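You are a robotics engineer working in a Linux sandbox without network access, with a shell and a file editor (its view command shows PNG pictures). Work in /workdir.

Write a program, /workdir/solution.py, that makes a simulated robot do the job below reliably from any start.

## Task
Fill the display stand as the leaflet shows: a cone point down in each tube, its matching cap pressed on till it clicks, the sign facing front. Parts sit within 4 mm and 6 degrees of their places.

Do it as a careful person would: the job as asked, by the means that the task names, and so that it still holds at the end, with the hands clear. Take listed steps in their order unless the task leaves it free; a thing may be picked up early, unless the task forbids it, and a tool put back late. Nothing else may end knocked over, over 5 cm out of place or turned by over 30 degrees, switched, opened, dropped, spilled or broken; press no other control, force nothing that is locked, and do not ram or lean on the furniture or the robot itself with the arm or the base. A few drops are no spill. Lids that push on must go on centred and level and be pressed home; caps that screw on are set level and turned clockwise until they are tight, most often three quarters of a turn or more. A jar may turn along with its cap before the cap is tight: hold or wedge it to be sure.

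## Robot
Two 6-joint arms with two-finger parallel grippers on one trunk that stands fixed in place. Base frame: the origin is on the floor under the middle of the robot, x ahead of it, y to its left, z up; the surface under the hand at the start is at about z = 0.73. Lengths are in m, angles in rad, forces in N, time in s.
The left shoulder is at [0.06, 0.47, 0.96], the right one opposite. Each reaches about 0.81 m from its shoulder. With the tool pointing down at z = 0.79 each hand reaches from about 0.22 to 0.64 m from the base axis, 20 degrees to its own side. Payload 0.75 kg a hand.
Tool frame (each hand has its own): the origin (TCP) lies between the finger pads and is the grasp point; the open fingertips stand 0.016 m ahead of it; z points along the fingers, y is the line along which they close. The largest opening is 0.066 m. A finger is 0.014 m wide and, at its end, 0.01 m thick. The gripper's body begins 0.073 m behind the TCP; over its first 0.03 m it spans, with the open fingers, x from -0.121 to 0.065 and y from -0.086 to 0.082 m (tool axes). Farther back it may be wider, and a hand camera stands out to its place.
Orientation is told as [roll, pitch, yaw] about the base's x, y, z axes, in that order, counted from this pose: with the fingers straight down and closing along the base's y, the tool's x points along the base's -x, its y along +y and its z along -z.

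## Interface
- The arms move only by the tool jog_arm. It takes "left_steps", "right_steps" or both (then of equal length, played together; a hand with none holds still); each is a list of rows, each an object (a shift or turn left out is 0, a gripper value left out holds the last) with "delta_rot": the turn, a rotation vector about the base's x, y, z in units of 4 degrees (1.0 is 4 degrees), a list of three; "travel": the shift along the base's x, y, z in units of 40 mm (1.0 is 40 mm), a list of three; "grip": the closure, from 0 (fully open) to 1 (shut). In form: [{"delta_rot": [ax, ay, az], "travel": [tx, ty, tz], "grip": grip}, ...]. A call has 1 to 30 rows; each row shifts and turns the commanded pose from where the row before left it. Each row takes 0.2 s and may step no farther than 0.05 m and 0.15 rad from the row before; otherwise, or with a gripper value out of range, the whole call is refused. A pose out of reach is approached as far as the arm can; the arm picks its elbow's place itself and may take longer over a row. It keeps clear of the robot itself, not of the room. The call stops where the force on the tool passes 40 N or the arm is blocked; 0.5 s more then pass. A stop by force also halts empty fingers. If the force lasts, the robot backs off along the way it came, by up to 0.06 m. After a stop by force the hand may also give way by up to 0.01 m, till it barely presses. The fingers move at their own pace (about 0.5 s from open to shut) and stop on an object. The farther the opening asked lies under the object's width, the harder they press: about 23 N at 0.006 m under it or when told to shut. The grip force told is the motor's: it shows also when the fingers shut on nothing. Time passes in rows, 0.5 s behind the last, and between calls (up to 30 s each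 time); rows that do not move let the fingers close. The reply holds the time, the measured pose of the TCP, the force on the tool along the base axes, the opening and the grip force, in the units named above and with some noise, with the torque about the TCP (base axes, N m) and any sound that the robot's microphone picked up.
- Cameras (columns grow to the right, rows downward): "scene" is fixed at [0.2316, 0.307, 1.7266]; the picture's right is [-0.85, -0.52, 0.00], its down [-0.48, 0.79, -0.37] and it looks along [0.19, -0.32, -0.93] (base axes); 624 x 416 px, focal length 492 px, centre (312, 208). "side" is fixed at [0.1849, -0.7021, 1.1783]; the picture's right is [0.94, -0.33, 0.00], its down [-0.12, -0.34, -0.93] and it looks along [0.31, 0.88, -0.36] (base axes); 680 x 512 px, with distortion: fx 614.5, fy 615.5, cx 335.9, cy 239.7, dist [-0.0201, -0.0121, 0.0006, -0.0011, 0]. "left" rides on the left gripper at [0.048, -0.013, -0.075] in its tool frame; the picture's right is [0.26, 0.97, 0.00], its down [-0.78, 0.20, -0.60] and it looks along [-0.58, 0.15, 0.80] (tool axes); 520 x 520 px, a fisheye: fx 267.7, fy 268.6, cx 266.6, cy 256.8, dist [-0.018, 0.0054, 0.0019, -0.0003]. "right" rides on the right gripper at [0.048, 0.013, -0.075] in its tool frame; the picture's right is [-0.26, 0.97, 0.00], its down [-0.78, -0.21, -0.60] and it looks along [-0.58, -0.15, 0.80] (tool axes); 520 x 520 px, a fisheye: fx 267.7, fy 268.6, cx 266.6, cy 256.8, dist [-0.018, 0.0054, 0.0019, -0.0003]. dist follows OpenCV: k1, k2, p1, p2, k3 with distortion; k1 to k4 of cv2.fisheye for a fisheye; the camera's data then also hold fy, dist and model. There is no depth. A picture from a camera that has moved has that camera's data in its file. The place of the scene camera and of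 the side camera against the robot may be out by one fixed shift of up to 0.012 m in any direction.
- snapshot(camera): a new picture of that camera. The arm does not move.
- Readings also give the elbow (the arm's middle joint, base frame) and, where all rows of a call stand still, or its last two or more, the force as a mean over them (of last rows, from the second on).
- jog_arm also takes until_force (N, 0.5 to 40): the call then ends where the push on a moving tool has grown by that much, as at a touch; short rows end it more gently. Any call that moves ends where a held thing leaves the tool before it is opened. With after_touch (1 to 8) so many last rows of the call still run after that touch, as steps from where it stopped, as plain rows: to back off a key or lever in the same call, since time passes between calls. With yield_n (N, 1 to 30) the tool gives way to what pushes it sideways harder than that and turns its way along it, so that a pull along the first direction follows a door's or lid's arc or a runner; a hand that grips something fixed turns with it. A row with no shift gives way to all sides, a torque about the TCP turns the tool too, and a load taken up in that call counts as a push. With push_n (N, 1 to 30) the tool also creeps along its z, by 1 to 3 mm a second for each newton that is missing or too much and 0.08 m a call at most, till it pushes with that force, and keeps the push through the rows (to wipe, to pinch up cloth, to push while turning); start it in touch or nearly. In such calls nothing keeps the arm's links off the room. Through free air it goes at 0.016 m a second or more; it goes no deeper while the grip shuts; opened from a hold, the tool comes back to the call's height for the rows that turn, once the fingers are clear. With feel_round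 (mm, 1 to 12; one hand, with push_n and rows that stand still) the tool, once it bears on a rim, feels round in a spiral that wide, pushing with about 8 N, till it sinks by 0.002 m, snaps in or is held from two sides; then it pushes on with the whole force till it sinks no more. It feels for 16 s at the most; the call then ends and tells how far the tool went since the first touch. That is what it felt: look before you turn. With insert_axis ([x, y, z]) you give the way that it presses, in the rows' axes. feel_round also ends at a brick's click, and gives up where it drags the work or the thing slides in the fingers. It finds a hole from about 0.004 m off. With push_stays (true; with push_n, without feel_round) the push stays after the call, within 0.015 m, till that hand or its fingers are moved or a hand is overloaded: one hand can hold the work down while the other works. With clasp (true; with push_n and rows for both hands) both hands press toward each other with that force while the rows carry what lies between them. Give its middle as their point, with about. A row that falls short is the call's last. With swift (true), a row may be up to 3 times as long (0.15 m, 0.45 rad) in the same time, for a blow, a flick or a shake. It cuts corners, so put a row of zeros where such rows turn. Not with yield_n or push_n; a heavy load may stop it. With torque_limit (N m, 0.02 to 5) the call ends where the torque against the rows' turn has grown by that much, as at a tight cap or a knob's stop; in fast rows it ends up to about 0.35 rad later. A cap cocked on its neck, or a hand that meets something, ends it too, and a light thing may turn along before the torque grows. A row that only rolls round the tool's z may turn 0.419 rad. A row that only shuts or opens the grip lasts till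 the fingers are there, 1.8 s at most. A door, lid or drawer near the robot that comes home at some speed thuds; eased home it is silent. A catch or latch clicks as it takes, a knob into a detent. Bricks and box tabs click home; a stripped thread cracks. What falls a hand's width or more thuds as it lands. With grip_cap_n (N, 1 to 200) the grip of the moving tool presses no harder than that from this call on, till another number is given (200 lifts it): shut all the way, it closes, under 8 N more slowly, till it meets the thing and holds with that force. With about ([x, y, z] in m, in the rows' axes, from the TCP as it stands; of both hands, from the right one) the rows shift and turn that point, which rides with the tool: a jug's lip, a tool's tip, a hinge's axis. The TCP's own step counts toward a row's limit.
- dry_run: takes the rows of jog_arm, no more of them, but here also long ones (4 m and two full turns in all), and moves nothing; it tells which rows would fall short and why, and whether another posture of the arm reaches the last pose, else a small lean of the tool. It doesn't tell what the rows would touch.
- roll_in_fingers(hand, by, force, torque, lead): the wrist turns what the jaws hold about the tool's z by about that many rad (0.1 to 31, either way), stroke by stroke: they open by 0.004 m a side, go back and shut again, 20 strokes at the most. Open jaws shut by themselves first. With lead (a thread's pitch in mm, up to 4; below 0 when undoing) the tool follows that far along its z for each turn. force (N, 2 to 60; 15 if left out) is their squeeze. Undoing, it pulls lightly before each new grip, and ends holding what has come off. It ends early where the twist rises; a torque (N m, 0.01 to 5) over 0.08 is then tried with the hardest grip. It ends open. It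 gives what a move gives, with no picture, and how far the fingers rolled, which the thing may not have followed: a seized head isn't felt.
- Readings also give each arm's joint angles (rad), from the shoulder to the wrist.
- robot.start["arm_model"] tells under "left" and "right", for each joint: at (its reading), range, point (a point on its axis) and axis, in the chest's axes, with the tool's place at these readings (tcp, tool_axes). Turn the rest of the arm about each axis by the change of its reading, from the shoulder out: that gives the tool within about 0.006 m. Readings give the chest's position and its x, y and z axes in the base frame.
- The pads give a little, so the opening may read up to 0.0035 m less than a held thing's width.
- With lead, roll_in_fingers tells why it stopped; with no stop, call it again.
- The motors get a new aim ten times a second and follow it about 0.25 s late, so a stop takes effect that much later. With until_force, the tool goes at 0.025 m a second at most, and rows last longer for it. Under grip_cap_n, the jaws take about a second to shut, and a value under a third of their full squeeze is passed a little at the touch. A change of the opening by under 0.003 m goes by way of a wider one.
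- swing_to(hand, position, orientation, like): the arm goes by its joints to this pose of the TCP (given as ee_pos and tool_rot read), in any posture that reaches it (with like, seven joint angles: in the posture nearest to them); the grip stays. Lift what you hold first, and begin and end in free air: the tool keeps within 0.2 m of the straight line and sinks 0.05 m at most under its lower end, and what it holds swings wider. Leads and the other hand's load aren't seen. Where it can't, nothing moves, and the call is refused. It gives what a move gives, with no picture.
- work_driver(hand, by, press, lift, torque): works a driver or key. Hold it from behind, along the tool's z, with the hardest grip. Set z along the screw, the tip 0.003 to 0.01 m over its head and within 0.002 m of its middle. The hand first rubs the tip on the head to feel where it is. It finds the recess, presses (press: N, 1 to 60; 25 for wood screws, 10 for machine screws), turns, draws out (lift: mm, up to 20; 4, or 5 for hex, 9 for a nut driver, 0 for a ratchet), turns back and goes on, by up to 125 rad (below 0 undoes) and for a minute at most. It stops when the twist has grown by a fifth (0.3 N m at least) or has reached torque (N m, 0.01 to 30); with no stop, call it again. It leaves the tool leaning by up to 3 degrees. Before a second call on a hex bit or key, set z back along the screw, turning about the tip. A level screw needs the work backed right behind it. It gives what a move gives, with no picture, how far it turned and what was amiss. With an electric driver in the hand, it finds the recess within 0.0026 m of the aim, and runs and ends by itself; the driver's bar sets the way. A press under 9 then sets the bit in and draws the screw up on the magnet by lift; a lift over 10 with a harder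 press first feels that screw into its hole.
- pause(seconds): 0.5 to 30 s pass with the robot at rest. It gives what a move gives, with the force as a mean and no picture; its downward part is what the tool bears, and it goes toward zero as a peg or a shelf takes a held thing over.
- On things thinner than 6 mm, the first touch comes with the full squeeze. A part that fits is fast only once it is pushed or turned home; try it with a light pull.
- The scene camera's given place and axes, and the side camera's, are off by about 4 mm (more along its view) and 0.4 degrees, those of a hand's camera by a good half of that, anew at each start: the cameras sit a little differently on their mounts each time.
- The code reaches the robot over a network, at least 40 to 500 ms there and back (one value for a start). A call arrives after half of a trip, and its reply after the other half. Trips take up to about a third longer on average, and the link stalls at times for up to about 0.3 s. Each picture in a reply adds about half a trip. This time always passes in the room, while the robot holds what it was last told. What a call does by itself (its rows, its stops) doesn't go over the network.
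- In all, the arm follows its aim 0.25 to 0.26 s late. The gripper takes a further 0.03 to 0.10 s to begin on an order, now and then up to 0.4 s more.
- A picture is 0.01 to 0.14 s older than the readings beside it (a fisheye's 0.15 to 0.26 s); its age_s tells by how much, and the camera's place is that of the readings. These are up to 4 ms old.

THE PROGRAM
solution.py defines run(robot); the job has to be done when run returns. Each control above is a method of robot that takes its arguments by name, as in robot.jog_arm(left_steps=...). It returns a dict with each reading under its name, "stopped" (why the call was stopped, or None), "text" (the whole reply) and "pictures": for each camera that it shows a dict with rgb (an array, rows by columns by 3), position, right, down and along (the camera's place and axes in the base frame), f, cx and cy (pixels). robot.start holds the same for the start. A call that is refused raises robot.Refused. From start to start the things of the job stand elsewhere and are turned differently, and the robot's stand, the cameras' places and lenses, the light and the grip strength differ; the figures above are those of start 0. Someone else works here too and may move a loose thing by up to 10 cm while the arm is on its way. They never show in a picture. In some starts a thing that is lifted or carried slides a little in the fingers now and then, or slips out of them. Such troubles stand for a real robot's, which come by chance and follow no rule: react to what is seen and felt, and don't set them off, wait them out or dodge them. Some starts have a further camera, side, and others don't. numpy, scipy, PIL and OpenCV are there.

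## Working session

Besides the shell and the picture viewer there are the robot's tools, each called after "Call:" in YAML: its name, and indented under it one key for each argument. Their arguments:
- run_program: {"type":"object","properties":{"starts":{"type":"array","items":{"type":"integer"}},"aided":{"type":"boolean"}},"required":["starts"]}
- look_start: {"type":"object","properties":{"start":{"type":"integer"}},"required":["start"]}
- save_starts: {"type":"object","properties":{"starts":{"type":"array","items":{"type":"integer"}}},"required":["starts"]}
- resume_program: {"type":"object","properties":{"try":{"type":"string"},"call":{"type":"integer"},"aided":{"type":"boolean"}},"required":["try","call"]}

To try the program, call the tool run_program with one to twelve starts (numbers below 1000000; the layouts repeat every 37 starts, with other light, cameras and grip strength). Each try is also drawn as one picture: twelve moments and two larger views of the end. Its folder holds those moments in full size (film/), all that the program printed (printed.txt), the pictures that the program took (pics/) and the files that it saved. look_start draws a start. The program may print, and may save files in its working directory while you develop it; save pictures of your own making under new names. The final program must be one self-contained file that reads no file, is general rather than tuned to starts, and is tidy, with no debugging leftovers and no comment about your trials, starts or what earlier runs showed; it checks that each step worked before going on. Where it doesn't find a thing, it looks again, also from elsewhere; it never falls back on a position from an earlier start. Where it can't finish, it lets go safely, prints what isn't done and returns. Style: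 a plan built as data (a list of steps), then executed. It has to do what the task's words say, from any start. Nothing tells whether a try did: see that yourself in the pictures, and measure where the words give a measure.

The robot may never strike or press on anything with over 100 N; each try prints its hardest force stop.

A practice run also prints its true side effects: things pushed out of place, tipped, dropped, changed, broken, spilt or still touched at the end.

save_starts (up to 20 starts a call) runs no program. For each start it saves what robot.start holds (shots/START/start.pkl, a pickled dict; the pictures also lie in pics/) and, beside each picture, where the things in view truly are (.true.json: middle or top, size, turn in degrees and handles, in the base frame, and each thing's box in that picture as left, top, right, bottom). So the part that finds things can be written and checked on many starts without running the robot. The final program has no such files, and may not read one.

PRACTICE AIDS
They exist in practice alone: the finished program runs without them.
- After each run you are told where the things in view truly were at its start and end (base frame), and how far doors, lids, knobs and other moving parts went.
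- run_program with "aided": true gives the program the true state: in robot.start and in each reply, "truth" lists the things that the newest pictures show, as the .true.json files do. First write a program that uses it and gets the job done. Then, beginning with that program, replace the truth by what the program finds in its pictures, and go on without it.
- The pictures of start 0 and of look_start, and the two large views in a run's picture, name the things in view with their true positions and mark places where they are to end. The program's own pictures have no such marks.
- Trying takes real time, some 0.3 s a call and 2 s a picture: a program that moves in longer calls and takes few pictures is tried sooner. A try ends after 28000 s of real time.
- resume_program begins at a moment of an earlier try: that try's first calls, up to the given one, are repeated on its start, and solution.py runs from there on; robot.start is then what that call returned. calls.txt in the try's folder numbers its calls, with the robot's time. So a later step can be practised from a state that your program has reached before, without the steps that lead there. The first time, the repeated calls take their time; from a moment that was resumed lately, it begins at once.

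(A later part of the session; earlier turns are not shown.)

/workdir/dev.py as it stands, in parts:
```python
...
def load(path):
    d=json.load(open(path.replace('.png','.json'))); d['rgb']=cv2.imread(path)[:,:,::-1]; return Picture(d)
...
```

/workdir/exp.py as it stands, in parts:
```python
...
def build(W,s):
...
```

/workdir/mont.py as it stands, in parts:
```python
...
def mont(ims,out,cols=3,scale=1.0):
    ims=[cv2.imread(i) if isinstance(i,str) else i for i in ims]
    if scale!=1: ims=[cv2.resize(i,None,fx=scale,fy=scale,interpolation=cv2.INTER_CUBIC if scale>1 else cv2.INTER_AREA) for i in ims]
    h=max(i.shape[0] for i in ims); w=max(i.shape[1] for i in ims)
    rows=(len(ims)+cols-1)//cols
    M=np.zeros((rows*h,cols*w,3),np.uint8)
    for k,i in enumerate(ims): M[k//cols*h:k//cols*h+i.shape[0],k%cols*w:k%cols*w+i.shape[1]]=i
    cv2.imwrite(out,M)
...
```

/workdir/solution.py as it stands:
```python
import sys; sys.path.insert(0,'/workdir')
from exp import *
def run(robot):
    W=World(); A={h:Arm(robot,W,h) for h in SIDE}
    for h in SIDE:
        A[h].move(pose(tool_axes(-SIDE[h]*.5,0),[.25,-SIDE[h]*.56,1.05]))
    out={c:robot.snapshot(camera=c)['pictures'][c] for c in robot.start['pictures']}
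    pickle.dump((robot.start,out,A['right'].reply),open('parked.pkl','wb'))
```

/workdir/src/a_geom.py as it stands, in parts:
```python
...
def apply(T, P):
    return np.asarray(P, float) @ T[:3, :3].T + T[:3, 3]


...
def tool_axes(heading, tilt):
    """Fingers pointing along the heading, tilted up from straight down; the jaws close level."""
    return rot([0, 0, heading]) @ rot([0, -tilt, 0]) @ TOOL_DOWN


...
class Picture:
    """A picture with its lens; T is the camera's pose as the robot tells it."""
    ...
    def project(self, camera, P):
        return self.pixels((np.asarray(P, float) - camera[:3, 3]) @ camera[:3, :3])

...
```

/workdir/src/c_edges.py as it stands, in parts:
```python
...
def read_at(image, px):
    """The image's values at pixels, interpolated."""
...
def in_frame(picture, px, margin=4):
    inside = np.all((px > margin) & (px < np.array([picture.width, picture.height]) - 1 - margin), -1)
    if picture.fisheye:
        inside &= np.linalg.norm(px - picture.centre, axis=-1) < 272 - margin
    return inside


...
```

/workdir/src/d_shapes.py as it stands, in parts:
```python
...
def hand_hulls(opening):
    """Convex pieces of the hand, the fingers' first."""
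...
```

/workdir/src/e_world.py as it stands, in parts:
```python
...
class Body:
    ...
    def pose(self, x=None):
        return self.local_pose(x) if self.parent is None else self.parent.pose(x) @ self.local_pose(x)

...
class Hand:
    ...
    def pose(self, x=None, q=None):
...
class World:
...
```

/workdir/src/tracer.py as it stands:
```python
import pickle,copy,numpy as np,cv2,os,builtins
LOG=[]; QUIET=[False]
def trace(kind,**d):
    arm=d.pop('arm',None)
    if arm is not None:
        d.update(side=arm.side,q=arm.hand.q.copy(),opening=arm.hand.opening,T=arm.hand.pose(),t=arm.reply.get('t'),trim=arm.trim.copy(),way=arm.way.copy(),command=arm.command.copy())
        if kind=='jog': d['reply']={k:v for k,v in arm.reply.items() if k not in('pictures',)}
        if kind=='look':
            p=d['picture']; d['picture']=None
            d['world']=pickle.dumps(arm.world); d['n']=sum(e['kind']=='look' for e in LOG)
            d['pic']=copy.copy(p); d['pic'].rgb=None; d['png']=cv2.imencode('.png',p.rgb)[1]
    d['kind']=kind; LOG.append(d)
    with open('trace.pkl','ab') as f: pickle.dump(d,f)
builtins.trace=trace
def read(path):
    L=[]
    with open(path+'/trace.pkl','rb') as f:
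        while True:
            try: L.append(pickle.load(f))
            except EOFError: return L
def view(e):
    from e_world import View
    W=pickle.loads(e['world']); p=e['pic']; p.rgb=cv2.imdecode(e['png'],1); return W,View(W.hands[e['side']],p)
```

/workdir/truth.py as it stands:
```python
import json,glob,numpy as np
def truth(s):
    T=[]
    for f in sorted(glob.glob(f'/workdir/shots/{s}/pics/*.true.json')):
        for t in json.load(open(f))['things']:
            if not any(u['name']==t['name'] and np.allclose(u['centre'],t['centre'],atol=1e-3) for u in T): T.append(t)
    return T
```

Call:
run_program:
  starts: [38,42,45,47,50,51,55,59,60,61,71,72]

```text
start 38: the program ran to its end; ended at 10 s after 6 calls; force stops 0; side effects: none; picture: runs/012_start38/film.png
truly, at the start (base frame, m): display stand middle [0.381, 0.033, 0.758], turned 172.0 degrees; clear tube middle [0.438, 0.315, 0.795], turned -81.0 degrees; brown cone middle [0.577, -0.128, 0.792], turned -97.0 degrees; clear tube middle [0.445, 0.269, 0.795], turned -81.0 degrees; white cone middle [0.488, -0.116, 0.792], turned -97.0 degrees; clear tube middle [0.452, 0.224, 0.795], turned -81.0 degrees; pink cone middle [0.532, -0.122, 0.792], turned -97.0 degrees; clear tube middle [0.484, 0.321, 0.795], turned -81.0 degrees; brown cone middle [0.572, -0.166, 0.792], turned -97.0 degrees; clear tube middle [0.491, 0.276, 0.795], turned -81.0 degrees; white cone middle [0.483, -0.154, 0.792], turned -97.0 degrees; clear tube middle [0.497, 0.23, 0.795], turned -81.0 degrees; pink cone middle [0.527, -0.16, 0.792], turned -97.0 degrees; sign middle [0.504, -0.279, 0.757], turned -114.0 degrees; brown cap middle [0.307, 0.135, 0.738], turned -66.0 degrees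; white cap middle [0.264, 0.235, 0.738], turned -90.0 degrees
truly, at the end (base frame, m): display stand middle [0.381, 0.033, 0.758], turned 172.0 degrees; clear tube middle [0.438, 0.315, 0.795], turned -81.0 degrees; brown cone middle [0.577, -0.128, 0.792], turned -97.0 degrees; clear tube middle [0.445, 0.269, 0.795], turned -81.0 degrees; white cone middle [0.488, -0.116, 0.792], turned -97.0 degrees; clear tube middle [0.452, 0.224, 0.795], turned -81.0 degrees; pink cone middle [0.532, -0.122, 0.792], turned -97.0 degrees; clear tube middle [0.484, 0.321, 0.795], turned -81.0 degrees; brown cone middle [0.572, -0.166, 0.792], turned -97.0 degrees; clear tube middle [0.491, 0.276, 0.795], turned -81.0 degrees; white cone middle [0.483, -0.154, 0.792], turned -97.0 degrees; clear tube middle [0.497, 0.23, 0.795], turned -81.0 degrees; pink cone middle [0.527, -0.16, 0.792], turned -97.0 degrees; sign middle [0.504, -0.279, 0.757], turned -114.0 degrees; brown cap middle [0.307, 0.135, 0.738], turned -66.0 degrees; white cap middle [0.264, 0.235, 0.738], turned -90.0 degrees

start 42: the program ran to its end; ended at 11 s after 6 calls; force stops 0; side effects: none; picture: runs/012_start42/film.png
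truly, at the start (base frame, m): display stand middle [0.399, 0.091, 0.758], turned -171.0 degrees; clear tube middle [0.485, 0.353, 0.795], turned -94.0 degrees; brown cone middle [0.522, -0.081, 0.792], turned -67.0 degrees; clear tube middle [0.482, 0.307, 0.795], turned -94.0 degrees; white cone middle [0.439, -0.116, 0.792], turned -67.0 degrees; clear tube middle [0.479, 0.261, 0.795], turned -94.0 degrees; pink cone middle [0.48, -0.098, 0.792], turned -67.0 degrees; clear tube middle [0.531, 0.35, 0.795], turned -94.0 degrees; brown cone middle [0.536, -0.116, 0.792], turned -67.0 degrees; clear tube middle [0.528, 0.304, 0.795], turned -94.0 degrees; white cone middle [0.454, -0.151, 0.792], turned -67.0 degrees; clear tube middle [0.525, 0.258, 0.795], turned -94.0 degrees; pink cone middle [0.495, -0.133, 0.792], turned -67.0 degrees; sign middle [0.405, -0.307, 0.757], turned -110.0 degrees; brown cap middle [0.229, 0.168, 0.738], turned -93.0 degrees; white cap middle [0.426, 0.196, 0.738], turned 126.0 degrees
truly, at the end (base frame, m): display stand middle [0.399, 0.091, 0.758], turned -171.0 degrees; clear tube middle [0.485, 0.353, 0.795], turned -94.0 degrees; brown cone middle [0.522, -0.081, 0.792], turned -67.0 degrees; clear tube middle [0.482, 0.307, 0.795], turned -94.0 degrees; white cone middle [0.439, -0.116, 0.792], turned -67.0 degrees; clear tube middle [0.479, 0.261, 0.795], turned -94.0 degrees; pink cone middle [0.48, -0.098, 0.792], turned -67.0 degrees; clear tube middle [0.531, 0.35, 0.795], turned -94.0 degrees; brown cone middle [0.536, -0.116, 0.792], turned -67.0 degrees; clear tube middle [0.528, 0.304, 0.795], turned -94.0 degrees; white cone middle [0.454, -0.151, 0.792], turned -67.0 degrees; clear tube middle [0.525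, 0.258, 0.795], turned -94.0 degrees; pink cone middle [0.495, -0.133, 0.792], turned -67.0 degrees; sign middle [0.405, -0.307, 0.757], turned -110.0 degrees; brown cap middle [0.229, 0.168, 0.738], turned -93.0 degrees; white cap middle [0.426, 0.196, 0.738], turned 126.0 degrees

start 45: the program ran to its end; ended at 12 s after 6 calls; force stops 0; side effects: none; picture: runs/012_start45/film.png
truly, at the start (base frame, m): display stand middle [0.416, -0.028, 0.758], turned -20.0 degrees; clear tube middle [0.515, 0.286, 0.795], turned -112.0 degrees; brown cone middle [0.403, -0.165, 0.792], turned -87.0 degrees; clear tube middle [0.497, 0.244, 0.795], turned -112.0 degrees; white cone middle [0.313, -0.171, 0.792], turned -87.0 degrees; clear tube middle [0.48, 0.201, 0.795], turned -112.0 degrees; pink cone middle [0.358, -0.168, 0.792], turned -87.0 degrees; clear tube middle [0.557, 0.268, 0.795], turned -112.0 degrees; brown cone middle [0.405, -0.203, 0.792], turned -87.0 degrees; clear tube middle [0.54, 0.226, 0.795], turned -112.0 degrees; white cone middle [0.316, -0.209, 0.792], turned -87.0 degrees; clear tube middle [0.522, 0.183, 0.795], turned -112.0 degrees; pink cone middle [0.36, -0.206, 0.792], turned -87.0 degrees; sign middle [0.437, -0.308, 0.757], turned -97.0 degrees; brown cap middle [0.326, 0.106, 0.738], turned -97.0 degrees; white cap middle [0.377, 0.282, 0.738], turned -104.0 degrees
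truly, at the end (base frame, m): display stand middle [0.416, -0.028, 0.758], turned -20.0 degrees; clear tube middle [0.515, 0.286, 0.795], turned -112.0 degrees; brown cone middle [0.403, -0.165, 0.792], turned -87.0 degrees; clear tube middle [0.497, 0.244, 0.795], turned -112.0 degrees; white cone middle [0.313, -0.171, 0.792], turned -87.0 degrees; clear tube middle [0.48, 0.201, 0.795], turned -112.0 degrees; pink cone middle [0.358, -0.168, 0.792], turned -87.0 degrees; clear tube middle [0.557, 0.268, 0.795], turned -112.0 degrees; brown cone middle [0.405, -0.203, 0.792], turned -87.0 degrees; clear tube middle [0.54, 0.226, 0.795], turned -112.0 degrees; white cone middle [0.316, -0.209, 0.792], turned -87.0 degrees; clear tube middle [0.522, 0.183, 0.795], turned -112.0 degrees; pink cone middle [0.36, -0.206, 0.792], turned -87.0 degrees; sign middle [0.437, -0.308, 0.757], turned -97.0 degrees; brown cap middle [0.326, 0.106, 0.738], turned -97.0 degrees; white cap middle [0.377, 0.282, 0.738], turned -104.0 degrees

start 47: the program ran to its end; ended at 11 s after 6 calls; force stops 0; side effects: none; picture: runs/012_start47/film.png
truly, at the start (base frame, m): display stand middle [0.365, 0.074, 0.758], turned -3.0 degrees; clear tube middle [0.5, 0.149, 0.795], turned -94.0 degrees; brown cone middle [0.421, -0.072, 0.792], turned -78.0 degrees; clear tube middle [0.497, 0.103, 0.795], turned -94.0 degrees; white cone middle [0.333, -0.09, 0.792], turned -78.0 degrees; clear tube middle [0.494, 0.057, 0.795], turned -94.0 degrees; pink cone middle [0.377, -0.081, 0.792], turned -78.0 degrees; clear tube middle [0.546, 0.146, 0.795], turned -94.0 degrees; brown cone middle [0.429, -0.109, 0.792], turned -78.0 degrees; clear tube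 middle [0.543, 0.1, 0.795], turned -94.0 degrees; white cone middle [0.341, -0.128, 0.792], turned -78.0 degrees; clear tube middle [0.54, 0.054, 0.795], turned -94.0 degrees; pink cone middle [0.385, -0.118, 0.792], turned -78.0 degrees; sign middle [0.503, -0.299, 0.757], turned -75.0 degrees; brown cap middle [0.236, 0.057, 0.738], turned -88.0 degrees; white cap middle [0.415, 0.257, 0.738], turned -78.0 degrees
truly, at the end (base frame, m): display stand middle [0.365, 0.074, 0.758], turned -3.0 degrees; clear tube middle [0.5, 0.149, 0.795], turned -94.0 degrees; brown cone middle [0.421, -0.072, 0.792], turned -78.0 degrees; clear tube middle [0.497, 0.103, 0.795], turned -94.0 degrees; white cone middle [0.333, -0.09, 0.792], turned -78.0 degrees; clear tube middle [0.494, 0.057, 0.795], turned -94.0 degrees; pink cone middle [0.377, -0.081, 0.792], turned -78.0 degrees; clear tube middle [0.546, 0.146, 0.795], turned -94.0 degrees; brown cone middle [0.429, -0.109, 0.792], turned -78.0 degrees; clear tube middle [0.543, 0.1, 0.795], turned -94.0 degrees; white cone middle [0.341, -0.128, 0.792], turned -78.0 degrees; clear tube middle [0.54, 0.054, 0.795], turned -94.0 degrees; pink cone middle [0.385, -0.118, 0.792], turned -78.0 degrees; sign middle [0.503, -0.299, 0.757], turned -75.0 degrees; brown cap middle [0.236, 0.057, 0.738], turned -88.0 degrees; white cap middle [0.415, 0.257, 0.738], turned -78.0 degrees

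start 50: the program ran to its end; ended at 10 s after 6 calls; force stops 0; side effects: none; picture: runs/012_start50/film.png
truly, at the start (base frame, m): display stand middle [0.556, 0.018, 0.758], turned -178.0 degrees; clear tube middle [0.504, 0.265, 0.795], turned -94.0 degrees; brown cone middle [0.42, -0.097, 0.792], turned -116.0 degrees; clear tube middle [0.501, 0.219, 0.795], turned -94.0 degrees; white cone middle [0.339, -0.057, 0.792], turned -116.0 degrees; clear tube middle [0.497, 0.174, 0.795], turned -94.0 degrees; pink cone middle [0.379, -0.077, 0.792], turned -116.0 degrees; clear tube middle [0.55, 0.262, 0.795], turned -94.0 degrees; brown cone middle [0.403, -0.131, 0.792], turned -116.0 degrees; clear tube middle [0.547, 0.216, 0.795], turned -94.0 degrees; white cone middle [0.322, -0.092, 0.792], turned -116.0 degrees; clear tube middle [0.543, 0.17, 0.795], turned -94.0 degrees; pink cone middle [0.362, -0.111, 0.792], turned -116.0 degrees; sign middle [0.56, -0.216, 0.757], turned -104.0 degrees; brown cap middle [0.298, 0.073, 0.738], turned -96.0 degrees; white cap middle [0.293, 0.277, 0.738], turned 14.0 degrees
truly, at the end (base frame, m): display stand middle [0.556, 0.018, 0.758], turned -178.0 degrees; clear tube middle [0.504, 0.265, 0.795], turned -94.0 degrees; brown cone middle [0.42, -0.097, 0.792], turned -116.0 degrees; clear tube middle [0.501, 0.219, 0.795], turned -94.0 degrees; white cone middle [0.339, -0.057, 0.792], turned -116.0 degrees; clear tube middle [0.497, 0.174, 0.795], turned -94.0 degrees; pink cone middle [0.379, -0.077, 0.792], turned -116.0 degrees; clear tube middle [0.55, 0.262, 0.795], turned -94.0 degrees; brown cone middle [0.403, -0.131, 0.792], turned -116.0 degrees; clear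 tube middle [0.547, 0.216, 0.795], turned -94.0 degrees; white cone middle [0.322, -0.092, 0.792], turned -116.0 degrees; clear tube middle [0.543, 0.17, 0.795], turned -94.0 degrees; pink cone middle [0.362, -0.111, 0.792], turned -116.0 degrees; sign middle [0.56, -0.216, 0.757], turned -104.0 degrees; brown cap middle [0.298, 0.073, 0.738], turned -96.0 degrees; white cap middle [0.293, 0.277, 0.738], turned 14.0 degrees

start 51: the program ran to its end; ended at 12 s after 6 calls; force stops 0; side effects: none; picture: runs/012_start51/film.png
truly, at the start (base frame, m): display stand middle [0.549, 0.034, 0.758], turned 50.0 degrees; clear tube middle [0.639, 0.354, 0.795], turned -109.0 degrees; brown cone middle [0.526, -0.114, 0.792], turned -83.0 degrees; clear tube middle [0.624, 0.311, 0.795], turned -109.0 degrees; white cone middle [0.437, -0.126, 0.792], turned -83.0 degrees; clear tube middle [0.609, 0.267, 0.795], turned -109.0 degrees; pink cone middle [0.481, -0.12, 0.792], turned -83.0 degrees; clear tube middle [0.682, 0.339, 0.795], turned -109.0 degrees; brown cone middle [0.531, -0.152, 0.792], turned -83.0 degrees; clear tube middle [0.667, 0.296, 0.795], turned -109.0 degrees; white cone middle [0.442, -0.164, 0.792], turned -83.0 degrees; clear tube middle [0.652, 0.252, 0.795], turned -109.0 degrees; pink cone middle [0.486, -0.158, 0.792], turned -83.0 degrees; sign middle [0.524, -0.289, 0.757], turned -111.0 degrees; brown cap middle [0.449, 0.199, 0.738], turned -110.0 degrees; white cap middle [0.528, 0.328, 0.738], turned -101.0 degrees
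truly, at the end (base frame, m): display stand middle [0.549, 0.034, 0.758], turned 50.0 degrees; clear tube middle [0.639, 0.354, 0.795], turned -109.0 degrees; brown cone middle [0.526, -0.114, 0.792], turned -83.0 degrees; clear tube middle [0.624, 0.311, 0.795], turned -109.0 degrees; white cone middle [0.437, -0.126, 0.792], turned -83.0 degrees; clear tube middle [0.609, 0.267, 0.795], turned -109.0 degrees; pink cone middle [0.481, -0.12, 0.792], turned -83.0 degrees; clear tube middle [0.682, 0.339, 0.795], turned -109.0 degrees; brown cone middle [0.531, -0.152, 0.792], turned -83.0 degrees; clear tube middle [0.667, 0.296, 0.795], turned -109.0 degrees; white cone middle [0.442, -0.164, 0.792], turned -83.0 degrees; clear tube middle [0.652, 0.252, 0.795], turned -109.0 degrees; pink cone middle [0.486, -0.158, 0.792], turned -83.0 degrees; sign middle [0.524, -0.289, 0.757], turned -111.0 degrees; brown cap middle [0.449, 0.199, 0.738], turned -110.0 degrees; white cap middle [0.528, 0.328, 0.738], turned -101.0 degrees

start 55: the program ran to its end; ended at 11 s after 6 calls; force stops 0; side effects: none; picture: runs/012_start55/film.png
truly, at the start (base frame, m): display stand middle [0.29, 0.029, 0.758], turned -10.0 degrees; clear tube middle [0.447, 0.264, 0.795], turned -73.0 degrees; brown cone middle [0.512, -0.125, 0.792], turned -103.0 degrees; clear tube middle [0.46, 0.22, 0.795], turned -73.0 degrees; white cone middle [0.424, -0.105, 0.792], turned -103.0 degrees; clear tube middle [0.474, 0.177, 0.795], turned -73.0 degrees; pink cone middle [0.468, -0.115, 0.792], turned -103.0 degrees; clear tube middle [0.491, 0.278, 0.795], turned -73.0 degrees; brown cone middle [0.504, -0.162, 0.792], turned -103.0 degrees; clear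 tube middle [0.504, 0.234, 0.795], turned -73.0 degrees; white cone middle [0.416, -0.142, 0.792], turned -103.0 degrees; clear tube middle [0.518, 0.19, 0.795], turned -73.0 degrees; pink cone middle [0.46, -0.152, 0.792], turned -103.0 degrees; sign middle [0.268, -0.288, 0.757], turned -93.0 degrees; brown cap middle [0.207, 0.167, 0.738], turned -103.0 degrees; white cap middle [0.209, 0.261, 0.738], turned -108.0 degrees
truly, at the end (base frame, m): display stand middle [0.29, 0.029, 0.758], turned -10.0 degrees; clear tube middle [0.447, 0.264, 0.795], turned -73.0 degrees; brown cone middle [0.512, -0.125, 0.792], turned -103.0 degrees; clear tube middle [0.46, 0.22, 0.795], turned -73.0 degrees; white cone middle [0.424, -0.105, 0.792], turned -103.0 degrees; clear tube middle [0.474, 0.177, 0.795], turned -73.0 degrees; pink cone middle [0.468, -0.115, 0.792], turned -103.0 degrees; clear tube middle [0.491, 0.278, 0.795], turned -73.0 degrees; brown cone middle [0.504, -0.162, 0.792], turned -103.0 degrees; clear tube middle [0.504, 0.234, 0.795], turned -73.0 degrees; white cone middle [0.416, -0.142, 0.792], turned -103.0 degrees; clear tube middle [0.518, 0.19, 0.795], turned -73.0 degrees; pink cone middle [0.46, -0.152, 0.792], turned -103.0 degrees; sign middle [0.268, -0.288, 0.757], turned -93.0 degrees; brown cap middle [0.207, 0.167, 0.738], turned -103.0 degrees; white cap middle [0.209, 0.261, 0.738], turned -108.0 degrees

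start 59: the program ran to its end; ended at 12 s after 6 calls; force stops 0; side effects: none; picture: runs/012_start59/film.png
truly, at the start (base frame, m): display stand middle [0.308, -0.02, 0.758], turned 102.0 degrees; clear tube middle [0.502, 0.271, 0.795], turned -90.0 degrees; brown cone middle [0.467, -0.149, 0.792], turned -89.0 degrees; clear tube middle [0.502, 0.225, 0.795], turned -90.0 degrees; white cone middle [0.377, -0.15, 0.792], turned -89.0 degrees; clear tube middle [0.503, 0.179, 0.795], turned -90.0 degrees; pink cone middle [0.422, -0.149, 0.792], turned -89.0 degrees; clear tube middle [0.548, 0.271, 0.795], turned -90.0 degrees; brown cone middle [0.468, -0.187, 0.792], turned -89.0 degrees; clear tube middle [0.548, 0.225, 0.795], turned -90.0 degrees; white cone middle [0.378, -0.188, 0.792], turned -89.0 degrees; clear tube middle [0.549, 0.179, 0.795], turned -90.0 degrees; pink cone middle [0.423, -0.187, 0.792], turned -89.0 degrees; sign middle [0.468, -0.324, 0.757], turned -99.0 degrees; brown cap middle [0.417, 0.152, 0.738], turned -125.0 degrees; white cap middle [0.291, 0.174, 0.738], turned -60.0 degrees
truly, at the end (base frame, m): display stand middle [0.308, -0.02, 0.758], turned 102.0 degrees; clear tube middle [0.502, 0.271, 0.795], turned -90.0 degrees; brown cone middle [0.467, -0.149, 0.792], turned -89.0 degrees; clear tube middle [0.502, 0.225, 0.795], turned -90.0 degrees; white cone middle [0.377, -0.15, 0.792], turned -89.0 degrees; clear tube middle [0.503, 0.179, 0.795], turned -90.0 degrees; pink cone middle [0.422, -0.149, 0.792], turned -89.0 degrees; clear tube middle [0.548, 0.271, 0.795], turned -90.0 degrees; brown cone middle [0.468, -0.187, 0.792], turned -89.0 degrees; clear tube middle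 [0.548, 0.225, 0.795], turned -90.0 degrees; white cone middle [0.378, -0.188, 0.792], turned -89.0 degrees; clear tube middle [0.549, 0.179, 0.795], turned -90.0 degrees; pink cone middle [0.423, -0.187, 0.792], turned -89.0 degrees; sign middle [0.468, -0.324, 0.757], turned -99.0 degrees; brown cap middle [0.417, 0.152, 0.738], turned -125.0 degrees; white cap middle [0.291, 0.174, 0.738], turned -60.0 degrees

start 60: the program ran to its end; ended at 10 s after 6 calls; force stops 0; side effects: none; picture: runs/012_start60/film.png
truly, at the start (base frame, m): display stand middle [0.558, -0.013, 0.758], turned -87.0 degrees; clear tube middle [0.619, 0.212, 0.795], turned -76.0 degrees; brown cone middle [0.573, -0.152, 0.792], turned -85.0 degrees; clear tube middle [0.63, 0.167, 0.795], turned -76.0 degrees; white cone middle [0.483, -0.16, 0.792], turned -85.0 degrees; clear tube middle [0.642, 0.123, 0.795], turned -76.0 degrees; pink cone middle [0.528, -0.156, 0.792], turned -85.0 degrees; clear tube middle [0.663, 0.223, 0.795], turned -76.0 degrees; brown cone middle [0.576, -0.19, 0.792], turned -85.0 degrees; clear tube middle [0.675, 0.179, 0.795], turned -76.0 degrees; white cone middle [0.486, -0.198, 0.792], turned -85.0 degrees; clear tube middle [0.686, 0.134, 0.795], turned -76.0 degrees; pink cone middle [0.531, -0.194, 0.792], turned -85.0 degrees; sign middle [0.555, -0.302, 0.757], turned -54.0 degrees; brown cap middle [0.504, 0.12, 0.738], turned -122.0 degrees; white cap middle [0.622, 0.308, 0.738], turned -101.0 degrees
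truly, at the end (base frame, m): display stand middle [0.558, -0.013, 0.758], turned -87.0 degrees; clear tube middle [0.619, 0.212, 0.795], turned -76.0 degrees; brown cone middle [0.573, -0.152, 0.792], turned -85.0 degrees; clear tube middle [0.63, 0.167, 0.795], turned -76.0 degrees; white cone middle [0.483, -0.16, 0.792], turned -85.0 degrees; clear tube middle [0.642, 0.123, 0.795], turned -76.0 degrees; pink cone middle [0.528, -0.156, 0.792], turned -85.0 degrees; clear tube middle [0.663, 0.223, 0.795], turned -76.0 degrees; brown cone middle [0.576, -0.19, 0.792], turned -85.0 degrees; clear tube middle [0.675, 0.179, 0.795], turned -76.0 degrees; white cone middle [0.486, -0.198, 0.792], turned -85.0 degrees; clear tube middle [0.686, 0.134, 0.795], turned -76.0 degrees; pink cone middle [0.531, -0.194, 0.792], turned -85.0 degrees; sign middle [0.555, -0.302, 0.757], turned -54.0 degrees; brown cap middle [0.504, 0.12, 0.738], turned -122.0 degrees; white cap middle [0.622, 0.308, 0.738], turned -101.0 degrees

start 61: the program ran to its end; ended at 11 s after 6 calls; force stops 0; side effects: none; picture: runs/012_start61/film.png
truly, at the start (base frame, m): display stand middle [0.392, -0.016, 0.758], turned -115.0 degrees; clear tube middle [0.563, 0.161, 0.795], turned -110.0 degrees; brown cone middle [0.429, -0.156, 0.792], turned -87.0 degrees; clear tube middle [0.547, 0.118, 0.795], turned -110.0 degrees; white cone middle [0.339, -0.16, 0.792], turned -87.0 degrees; clear tube middle [0.531, 0.075, 0.795], turned -110.0 degrees; pink cone middle [0.384, -0.158, 0.792], turned -87.0 degrees; clear tube middle [0.606, 0.145, 0.795], turned -110.0 degrees; brown cone middle [0.43, -0.194, 0.792], turned -87.0 degrees; clear tube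 middle [0.59, 0.102, 0.795], turned -110.0 degrees; white cone middle [0.341, -0.198, 0.792], turned -87.0 degrees; clear tube middle [0.574, 0.059, 0.795], turned -110.0 degrees; pink cone middle [0.385, -0.196, 0.792], turned -87.0 degrees; sign middle [0.575, -0.186, 0.757], turned -86.0 degrees; brown cap middle [0.32, 0.206, 0.738], turned -84.0 degrees; white cap middle [0.338, 0.151, 0.738], turned -118.0 degrees
truly, at the end (base frame, m): display stand middle [0.392, -0.016, 0.758], turned -115.0 degrees; clear tube middle [0.563, 0.161, 0.795], turned -110.0 degrees; brown cone middle [0.429, -0.156, 0.792], turned -87.0 degrees; clear tube middle [0.547, 0.118, 0.795], turned -110.0 degrees; white cone middle [0.339, -0.16, 0.792], turned -87.0 degrees; clear tube middle [0.531, 0.075, 0.795], turned -110.0 degrees; pink cone middle [0.384, -0.158, 0.792], turned -87.0 degrees; clear tube middle [0.606, 0.145, 0.795], turned -110.0 degrees; brown cone middle [0.43, -0.194, 0.792], turned -87.0 degrees; clear tube middle [0.59, 0.102, 0.795], turned -110.0 degrees; white cone middle [0.341, -0.198, 0.792], turned -87.0 degrees; clear tube middle [0.574, 0.059, 0.795], turned -110.0 degrees; pink cone middle [0.385, -0.196, 0.792], turned -87.0 degrees; sign middle [0.575, -0.186, 0.757], turned -86.0 degrees; brown cap middle [0.32, 0.206, 0.738], turned -84.0 degrees; white cap middle [0.338, 0.151, 0.738], turned -118.0 degrees

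start 71: the program ran to its end; ended at 11 s after 6 calls; force stops 0; side effects: none; picture: runs/012_start71/film.png
truly, at the start (base frame, m): display stand middle [0.38, 0.075, 0.758], turned -120.0 degrees; clear tube middle [0.449, 0.388, 0.795], turned -83.0 degrees; brown cone middle [0.416, -0.068, 0.792], turned -89.0 degrees; clear tube middle [0.454, 0.343, 0.795], turned -83.0 degrees; white cone middle [0.326, -0.07, 0.792], turned -89.0 degrees; clear tube middle [0.46, 0.297, 0.795], turned -83.0 degrees; pink cone middle [0.371, -0.069, 0.792], turned -89.0 degrees; clear tube middle [0.494, 0.394, 0.795], turned -83.0 degrees; brown cone middle [0.417, -0.106, 0.792], turned -89.0 degrees; clear tube middle [0.5, 0.348, 0.795], turned -83.0 degrees; white cone middle [0.327, -0.108, 0.792], turned -89.0 degrees; clear tube middle [0.506, 0.303, 0.795], turned -83.0 degrees; pink cone middle [0.372, -0.107, 0.792], turned -89.0 degrees; sign middle [0.406, -0.209, 0.757], turned -121.0 degrees; brown cap middle [0.208, 0.212, 0.738], turned -113.0 degrees; white cap middle [0.389, 0.31, 0.738], turned -89.0 degrees
truly, at the end (base frame, m): display stand middle [0.38, 0.075, 0.758], turned -120.0 degrees; clear tube middle [0.449, 0.388, 0.795], turned -83.0 degrees; brown cone middle [0.416, -0.068, 0.792], turned -89.0 degrees; clear tube middle [0.454, 0.343, 0.795], turned -83.0 degrees; white cone middle [0.326, -0.07, 0.792], turned -89.0 degrees; clear tube middle [0.46, 0.297, 0.795], turned -83.0 degrees; pink cone middle [0.371, -0.069, 0.792], turned -89.0 degrees; clear tube middle [0.494, 0.394, 0.795], turned -83.0 degrees; brown cone middle [0.417, -0.106, 0.792], turned -89.0 degrees; clear tube middle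 [0.5, 0.348, 0.795], turned -83.0 degrees; white cone middle [0.327, -0.108, 0.792], turned -89.0 degrees; clear tube middle [0.506, 0.303, 0.795], turned -83.0 degrees; pink cone middle [0.372, -0.107, 0.792], turned -89.0 degrees; sign middle [0.406, -0.209, 0.757], turned -121.0 degrees; brown cap middle [0.208, 0.212, 0.738], turned -113.0 degrees; white cap middle [0.389, 0.31, 0.738], turned -89.0 degrees

start 72: the program ran to its end; ended at 10 s after 6 calls; force stops 0; side effects: none; picture: runs/012_start72/film.png
truly, at the start (base frame, m): display stand middle [0.455, 0.039, 0.758], turned -4.0 degrees; clear tube middle [0.601, 0.302, 0.795], turned -77.0 degrees; brown cone middle [0.54, -0.091, 0.792], turned -89.0 degrees; clear tube middle [0.611, 0.257, 0.795], turned -77.0 degrees; white cone middle [0.45, -0.093, 0.792], turned -89.0 degrees; clear tube middle [0.621, 0.212, 0.795], turned -77.0 degrees; pink cone middle [0.495, -0.092, 0.792], turned -89.0 degrees; clear tube middle [0.646, 0.312, 0.795], turned -77.0 degrees; brown cone middle [0.541, -0.129, 0.792], turned -89.0 degrees; clear tube middle [0.656, 0.267, 0.795], turned -77.0 degrees; white cone middle [0.451, -0.131, 0.792], turned -89.0 degrees; clear tube middle [0.666, 0.222, 0.795], turned -77.0 degrees; pink cone middle [0.496, -0.13, 0.792], turned -89.0 degrees; sign middle [0.485, -0.305, 0.757], turned -101.0 degrees; brown cap middle [0.521, 0.245, 0.738], turned -84.0 degrees; white cap middle [0.534, 0.29, 0.738], turned -69.0 degrees
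truly, at the end (base frame, m): display stand middle [0.455, 0.039, 0.758], turned -4.0 degrees; clear tube middle [0.601, 0.302, 0.795], turned -77.0 degrees; brown cone middle [0.54, -0.091, 0.792], turned -89.0 degrees; clear tube middle [0.611, 0.257, 0.795], turned -77.0 degrees; white cone middle [0.45, -0.093, 0.792], turned -89.0 degrees; clear tube middle [0.621, 0.212, 0.795], turned -77.0 degrees; pink cone middle [0.495, -0.092, 0.792], turned -89.0 degrees; clear tube middle [0.646, 0.312, 0.795], turned -77.0 degrees; brown cone middle [0.541, -0.129, 0.792], turned -89.0 degrees; clear tube middle [0.656, 0.267, 0.795], turned -77.0 degrees; white cone middle [0.451, -0.131, 0.792], turned -89.0 degrees; clear tube middle [0.666, 0.222, 0.795], turned -77.0 degrees; pink cone middle [0.496, -0.13, 0.792], turned -89.0 degrees; sign middle [0.485, -0.305, 0.757], turned -101.0 degrees; brown cap middle [0.521, 0.245, 0.738], turned -84.0 degrees; white cap middle [0.534, 0.29, 0.738], turned -69.0 degrees
```

```bash
cd /workdir; cat > t29.py <<'E'
from exp import *
ims=[]
for d in sorted(glob.glob('runs/012*')):
    st,out,r=pickle.load(open(d+'/parked.pkl','rb')); im=out['scene']['rgb'][:,:,::-1].copy(); cv2.putText(im,d[-2:]+(' side' if 'side' in out else ''),(5,25),0,.8,(0,0,255),2); ims.append(im)
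mont(ims,'v/m.png',3,.8)
E
python t29.py
```

```text
(no output)
```

View /workdir/v/m.png

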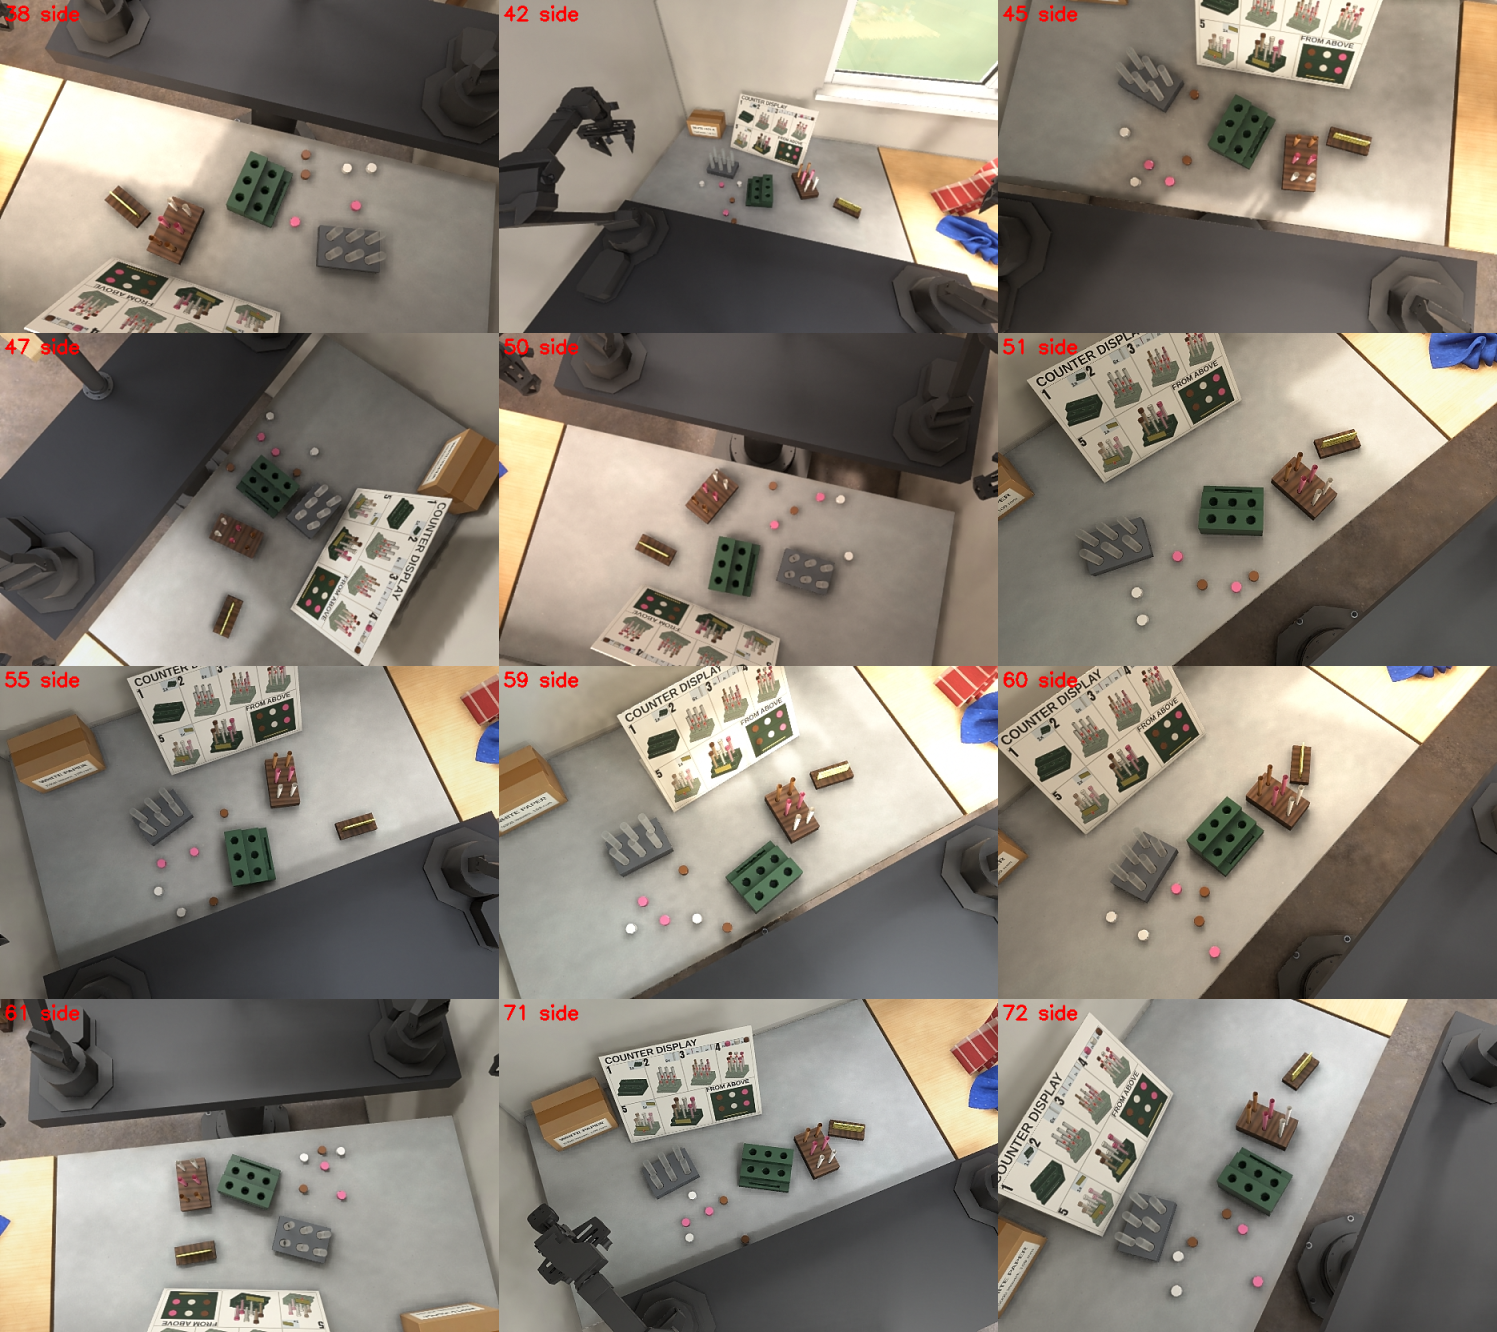

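```bash
cd /workdir; cat > t30.py <<'E'
from exp import *
from collections import defaultdict
S=defaultdict(list)
def balance(p,C):
    x,y=np.meshgrid(np.arange(.25,.65,.01),np.arange(-.35,.45,.01)); px=p.project(C,np.dstack([x,y,x*0+TABLE])).reshape(-1,2)
    v=read_at(p.rgb,px[in_frame(p,px)]).astype(float)+4; l=v.mean(1); v=v[(l>np.percentile(l,40))&(v.max(1)<250)]
    c=np.median(np.log(v)-np.log(v).mean(1,keepdims=True),0); return c+np.median(np.log(v).mean(1))
items=[]
for d in sorted(glob.glob('runs/012*')):
    st,out,r=pickle.load(open(d+'/parked.pkl','rb')); items+=[(int(d[-2:])%37,out['scene']),(int(d[-2:])%37,out['side'])]
for s,data in items:
    p=Picture(data); W=World(); B=build(W,s); w=balance(p,p.T)
    L=np.log(cv2.GaussianBlur(p.rgb,(0,0),.6)+4.)-w
    def add(n,P):
        px=p.project(p.T,np.atleast_2d(P)); px=px[in_frame(p,px)]
        if len(px): v=np.median(read_at(L.astype(np.float32),px),0); S[n].append([v.mean(),v[0]-v[1],v[2]-v[1]])
    add('stand',apply(B['stand'].pose(),[(x,y,z) for x in (-.065,-.023,.023,.065) for y,z in ((-.012,.036),(.036,.056))]))
    add('trak',apply(B['tube rack'].pose(),[(x,y,.03) for x in (-.065,-.023,.023,.065) for y in (-.04,0,.04)]))
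    add('crak',apply(B['cone rack'].pose(),[(x,y,.034) for x in (-.035,0,.035) for y in (-.06,-.02,.02,.06)]))
    add('holder',apply(B['holder'].pose(),[(x,y,.015) for x in (-.04,0,.04) for y in (-.018,.018)]))
    if data['position'][2]<1.5:
        add('sign',apply(B['sign'].pose(),[(x,0,z) for x in (-.03,0,.03) for z in (.02,.03)]))
    else:
        for c in B['caps']: add(c.colour,c.top)
        k=L[:,:,0]-L[:,:,1]+L[:,:,2]-L[:,:,1]; i=np.unravel_index(cv2.erode(k,np.ones((3,3))).argmax(),k.shape); v=L[i]; S['pink'].append([v.mean(),v[0]-v[1],v[2]-v[1]])
    S['white balance'].append([np.exp(w.mean()),w[0]-w[1],w[2]-w[1]])
for n,v in S.items(): print('%-14s'%n,len(v),np.percentile(v,5,0).round(2),np.median(v,0).round(2),np.percentile(v,95,0).round(2))
E
python t30.py
```

```text
stand          24 [-1.41 -0.36 -0.26] [-0.75 -0.31 -0.21] [-0.54 -0.03 -0.08]
trak           24 [-0.67 -0.04 -0.01] [-0.53 -0.02  0.03] [-0.32 -0.    0.05]
crak           24 [-0.71  0.08 -0.27] [-0.59  0.28 -0.21] [-0.3   0.35 -0.08]
holder         24 [-1.01  0.06 -0.45] [-0.62  0.25 -0.25] [-0.21  0.3  -0.13]
brown cap      11 [-0.94  0.03 -0.44] [-0.57  0.26 -0.15] [-0.19  0.41 -0.01]
white cap      11 [-0.28 -0.03 -0.03] [ 0.22  0.01 -0.01] [0.37 0.02 0.04]
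pink           11 [-1.07  0.76  0.27] [-0.8   1.    0.33] [-0.11  1.13  0.42]
white balance  24 [117.17  -0.01  -0.11] [161.02   0.04  -0.07] [191.27   0.08  -0.01]
sign           13 [-0.59  0.   -0.71] [-0.25  0.06 -0.6 ] [ 0.32  0.11 -0.18]
```

```bash
cd /workdir; python - <<'E'
import pickle
d=pickle.load(open('runs/010_start7/dry.pkl','rb')); print(type(d),len(d)); 
k=list(d.items())[:3] if isinstance(d,dict) else d[:3]
print(str(k)[:1500])
E
ls runs/010_start7; cat t25.py | head -30
```

```text
<class 'list'> 420
[(0.19, 0.08, -180, -30, ["left hand would fall short: row 2 (row 2: the arm would meet the robot's body; short by 0.085 m and 0.0 rad; no clear posture reaches the last pose from here)"]), (0.19, 0.08, -180, -15, ["left hand would fall short: row 2 (row 2: the arm would meet the robot's body; short by 0.079 m and 0.0 rad; no clear posture reaches the last pose from here)"]), (0.19, 0.08, -180, 0, ["left hand would fall short: row 2 (row 2: the arm would meet the robot's body; short by 0.074 m and 0.0 rad; no clear posture reaches the last pose from here; it does with the tool turned by [0.0, 0.524, 0.0] rad about the base axes)"])]
calls.txt
dry.pkl
film
film.png
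pics
printed.txt
solution.py
trace.pkl
from geomfit import *
V=looks('009_start29')[:21]+looks('009_start7')[:19]+looks('008_start29')[:14]+looks('008_start7')[:14]
ims=[]
for e in V:
    W,v=tracer.view(e)
    for b in W.bodies[:3]:
        f=W.sight(v,b)
        if f.share>.85 and len(f.hits)>60 and f.surprise<4: W.accept(f)
    for c in [b for b in W.bodies if b.name=='cap']:
        C=v.camera(); d=np.linalg.norm(C[:3,3]-c.top)
        if d>.2 or not v.clear(c.top[None])[0]: continue
        best=None
        for r in np.arange(.011,.0131,.00025):
          for h in (.013,.014,.015,.016,.017):
            c.shape=Rod(h,r,r); f=W.sight(v,c); 
            if len(f.hits)<30: continue
            px,n,*pr=edge_profiles(v.picture,f.outline,2); ff,s=edge_candidates(*pr); sc=(s*np.exp(-.5*(ff/.5)**2)).max(1).mean()-.004*f.surprise**2
            if best is None or sc>best[0]: best=(sc,r,h,f)
        if best: print(c.colour,d.round(3),round(best[0],2),best[1].round(5),best[2],round(best[3].surprise,1)); ims.append(draw(v.picture,best[3].outline,best[3].hits,300))
mont(ims[:10],'v/m.png',5)
```

```bash
cd /workdir; cat runs/010_start7/solution.py; cat > t31.py <<'E'
from exp import *
d=pickle.load(open('runs/010_start7/dry.pkl','rb'))
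def cloud(op):
    out=[]
    for h in hand_hulls(op):
        b=np.linspace(0,1,12)[:,None,None,None]; out.append((h[:,None]*b+h[None]*(1-b)).reshape(-1,3))
    return np.concatenate(out)
C=cloud(.045); rows=[]
for x,y,hd,t,msg in d:
    if msg and 'body' not in msg[0]: continue
    R=tool_axes(np.radians(hd),np.radians(t)); T=pose(R,np.array([x,y,.743])-R@[FINGER_X,0,.008]); P=apply(T,C)
    rows.append((x,y,hd,t,bool(msg),P))
best=[]
for ex in np.arange(.14,.22,.005):
  for ez in np.arange(.80,.87,.005):
    for low in (0,.75,.77,.79):
      cl=np.array([np.max([P[:,0]-ex,P[:,2]-ez,low-P[:,2]],0).min() for *_,P in rows]); b=np.array([r[4] for r in rows])
      best.append((int(((cl>0)&b).sum()),int(((cl<=0)&~b).sum()),ex.round(3),ez.round(3),low))
print(len(rows),b.sum()); print(*sorted(best,key=lambda v:3*v[0]+v[1])[:8],sep='\n')
E
python t31.py
```

```text
import sys; sys.path.insert(0,'/workdir')
from exp import *
import re
def run(robot):
    W=World(); A={h:Arm(robot,W,h) for h in SIDE}; L=A['left']
    for h in SIDE: A[h].move(PARK[h])
    L.move(pose(tool_axes(-.8,0),[.3,.2,.95]))
    out=[]
    def row(a,b): g=gap(a,b); return {'travel':list(g[:3]/.04),'delta_rot':list(np.degrees(g[3:])/4)}
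    for y in (.08,.2,.38):
      for x in (.19,.21,.24,.28):
        for head in (-180,-135,-90,-45,0,45,90):
          for tilt in (-30,-15,0,15,30):
            T=pose(tool_axes(np.radians(head),np.radians(tilt)),[x,y,.745]); U=shifted(T,.2*UP)
            t=robot.dry_run(left_steps=[row(L.command,U),row(U,T)])['text']; out.append((x,y,head,tilt,[l for l in t.split('\n') if 'hand' in l]))
    pickle.dump(out,open('dry.pkl','wb'))
418 297
(0, 22, np.float64(0.185), np.float64(0.86), 0)
(0, 22, np.float64(0.185), np.float64(0.86), 0.75)
(0, 22, np.float64(0.185), np.float64(0.865), 0)
(0, 22, np.float64(0.185), np.float64(0.865), 0.75)
(0, 22, np.float64(0.19), np.float64(0.86), 0)
(0, 22, np.float64(0.19), np.float64(0.86), 0.75)
(0, 22, np.float64(0.19), np.float64(0.86), 0.77)
(0, 22, np.float64(0.19), np.float64(0.86), 0.79)
```

```bash
cd /workdir; sed -i 's/C=cloud(.045)/C=cloud(.066)/; s/T=pose(R,np.array(\[x,y,.743\])-R@\[FINGER_X,0,.008\])/T=pose(R,[x,y,.745])/; s/ex.round(3),ez.round(3)/round(float(ex),3),round(float(ez),3)/' t31.py; cat >> t31.py <<'E'
ex,ez=.175,.85
for x,y,hd,t,b,P in rows:
    c=np.max([P[:,0]-ex,P[:,2]-ez],0).min()
    if (c>0 and b) or (c<=0 and not b): print(x,y,hd,t,'blocked' if b else 'free',round(c*1000),end=' | ')
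E
python t31.py
```

```text
418 297
(3, 4, 0.175, 0.855, 0)
(3, 4, 0.175, 0.855, 0.75)
(3, 4, 0.175, 0.855, 0.77)
(3, 4, 0.175, 0.855, 0.79)
(3, 4, 0.175, 0.86, 0)
(3, 4, 0.175, 0.86, 0.75)
(3, 4, 0.175, 0.86, 0.77)
(3, 4, 0.175, 0.86, 0.79)
0.19 0.08 -180 30 blocked 6 | 0.28 0.08 0 30 free -2 | 0.19 0.2 -180 30 blocked 6 | 0.28 0.2 0 30 free -2 | 0.19 0.38 -180 30 blocked 6 | 0.21 0.38 -180 15 blocked 3 | 
```

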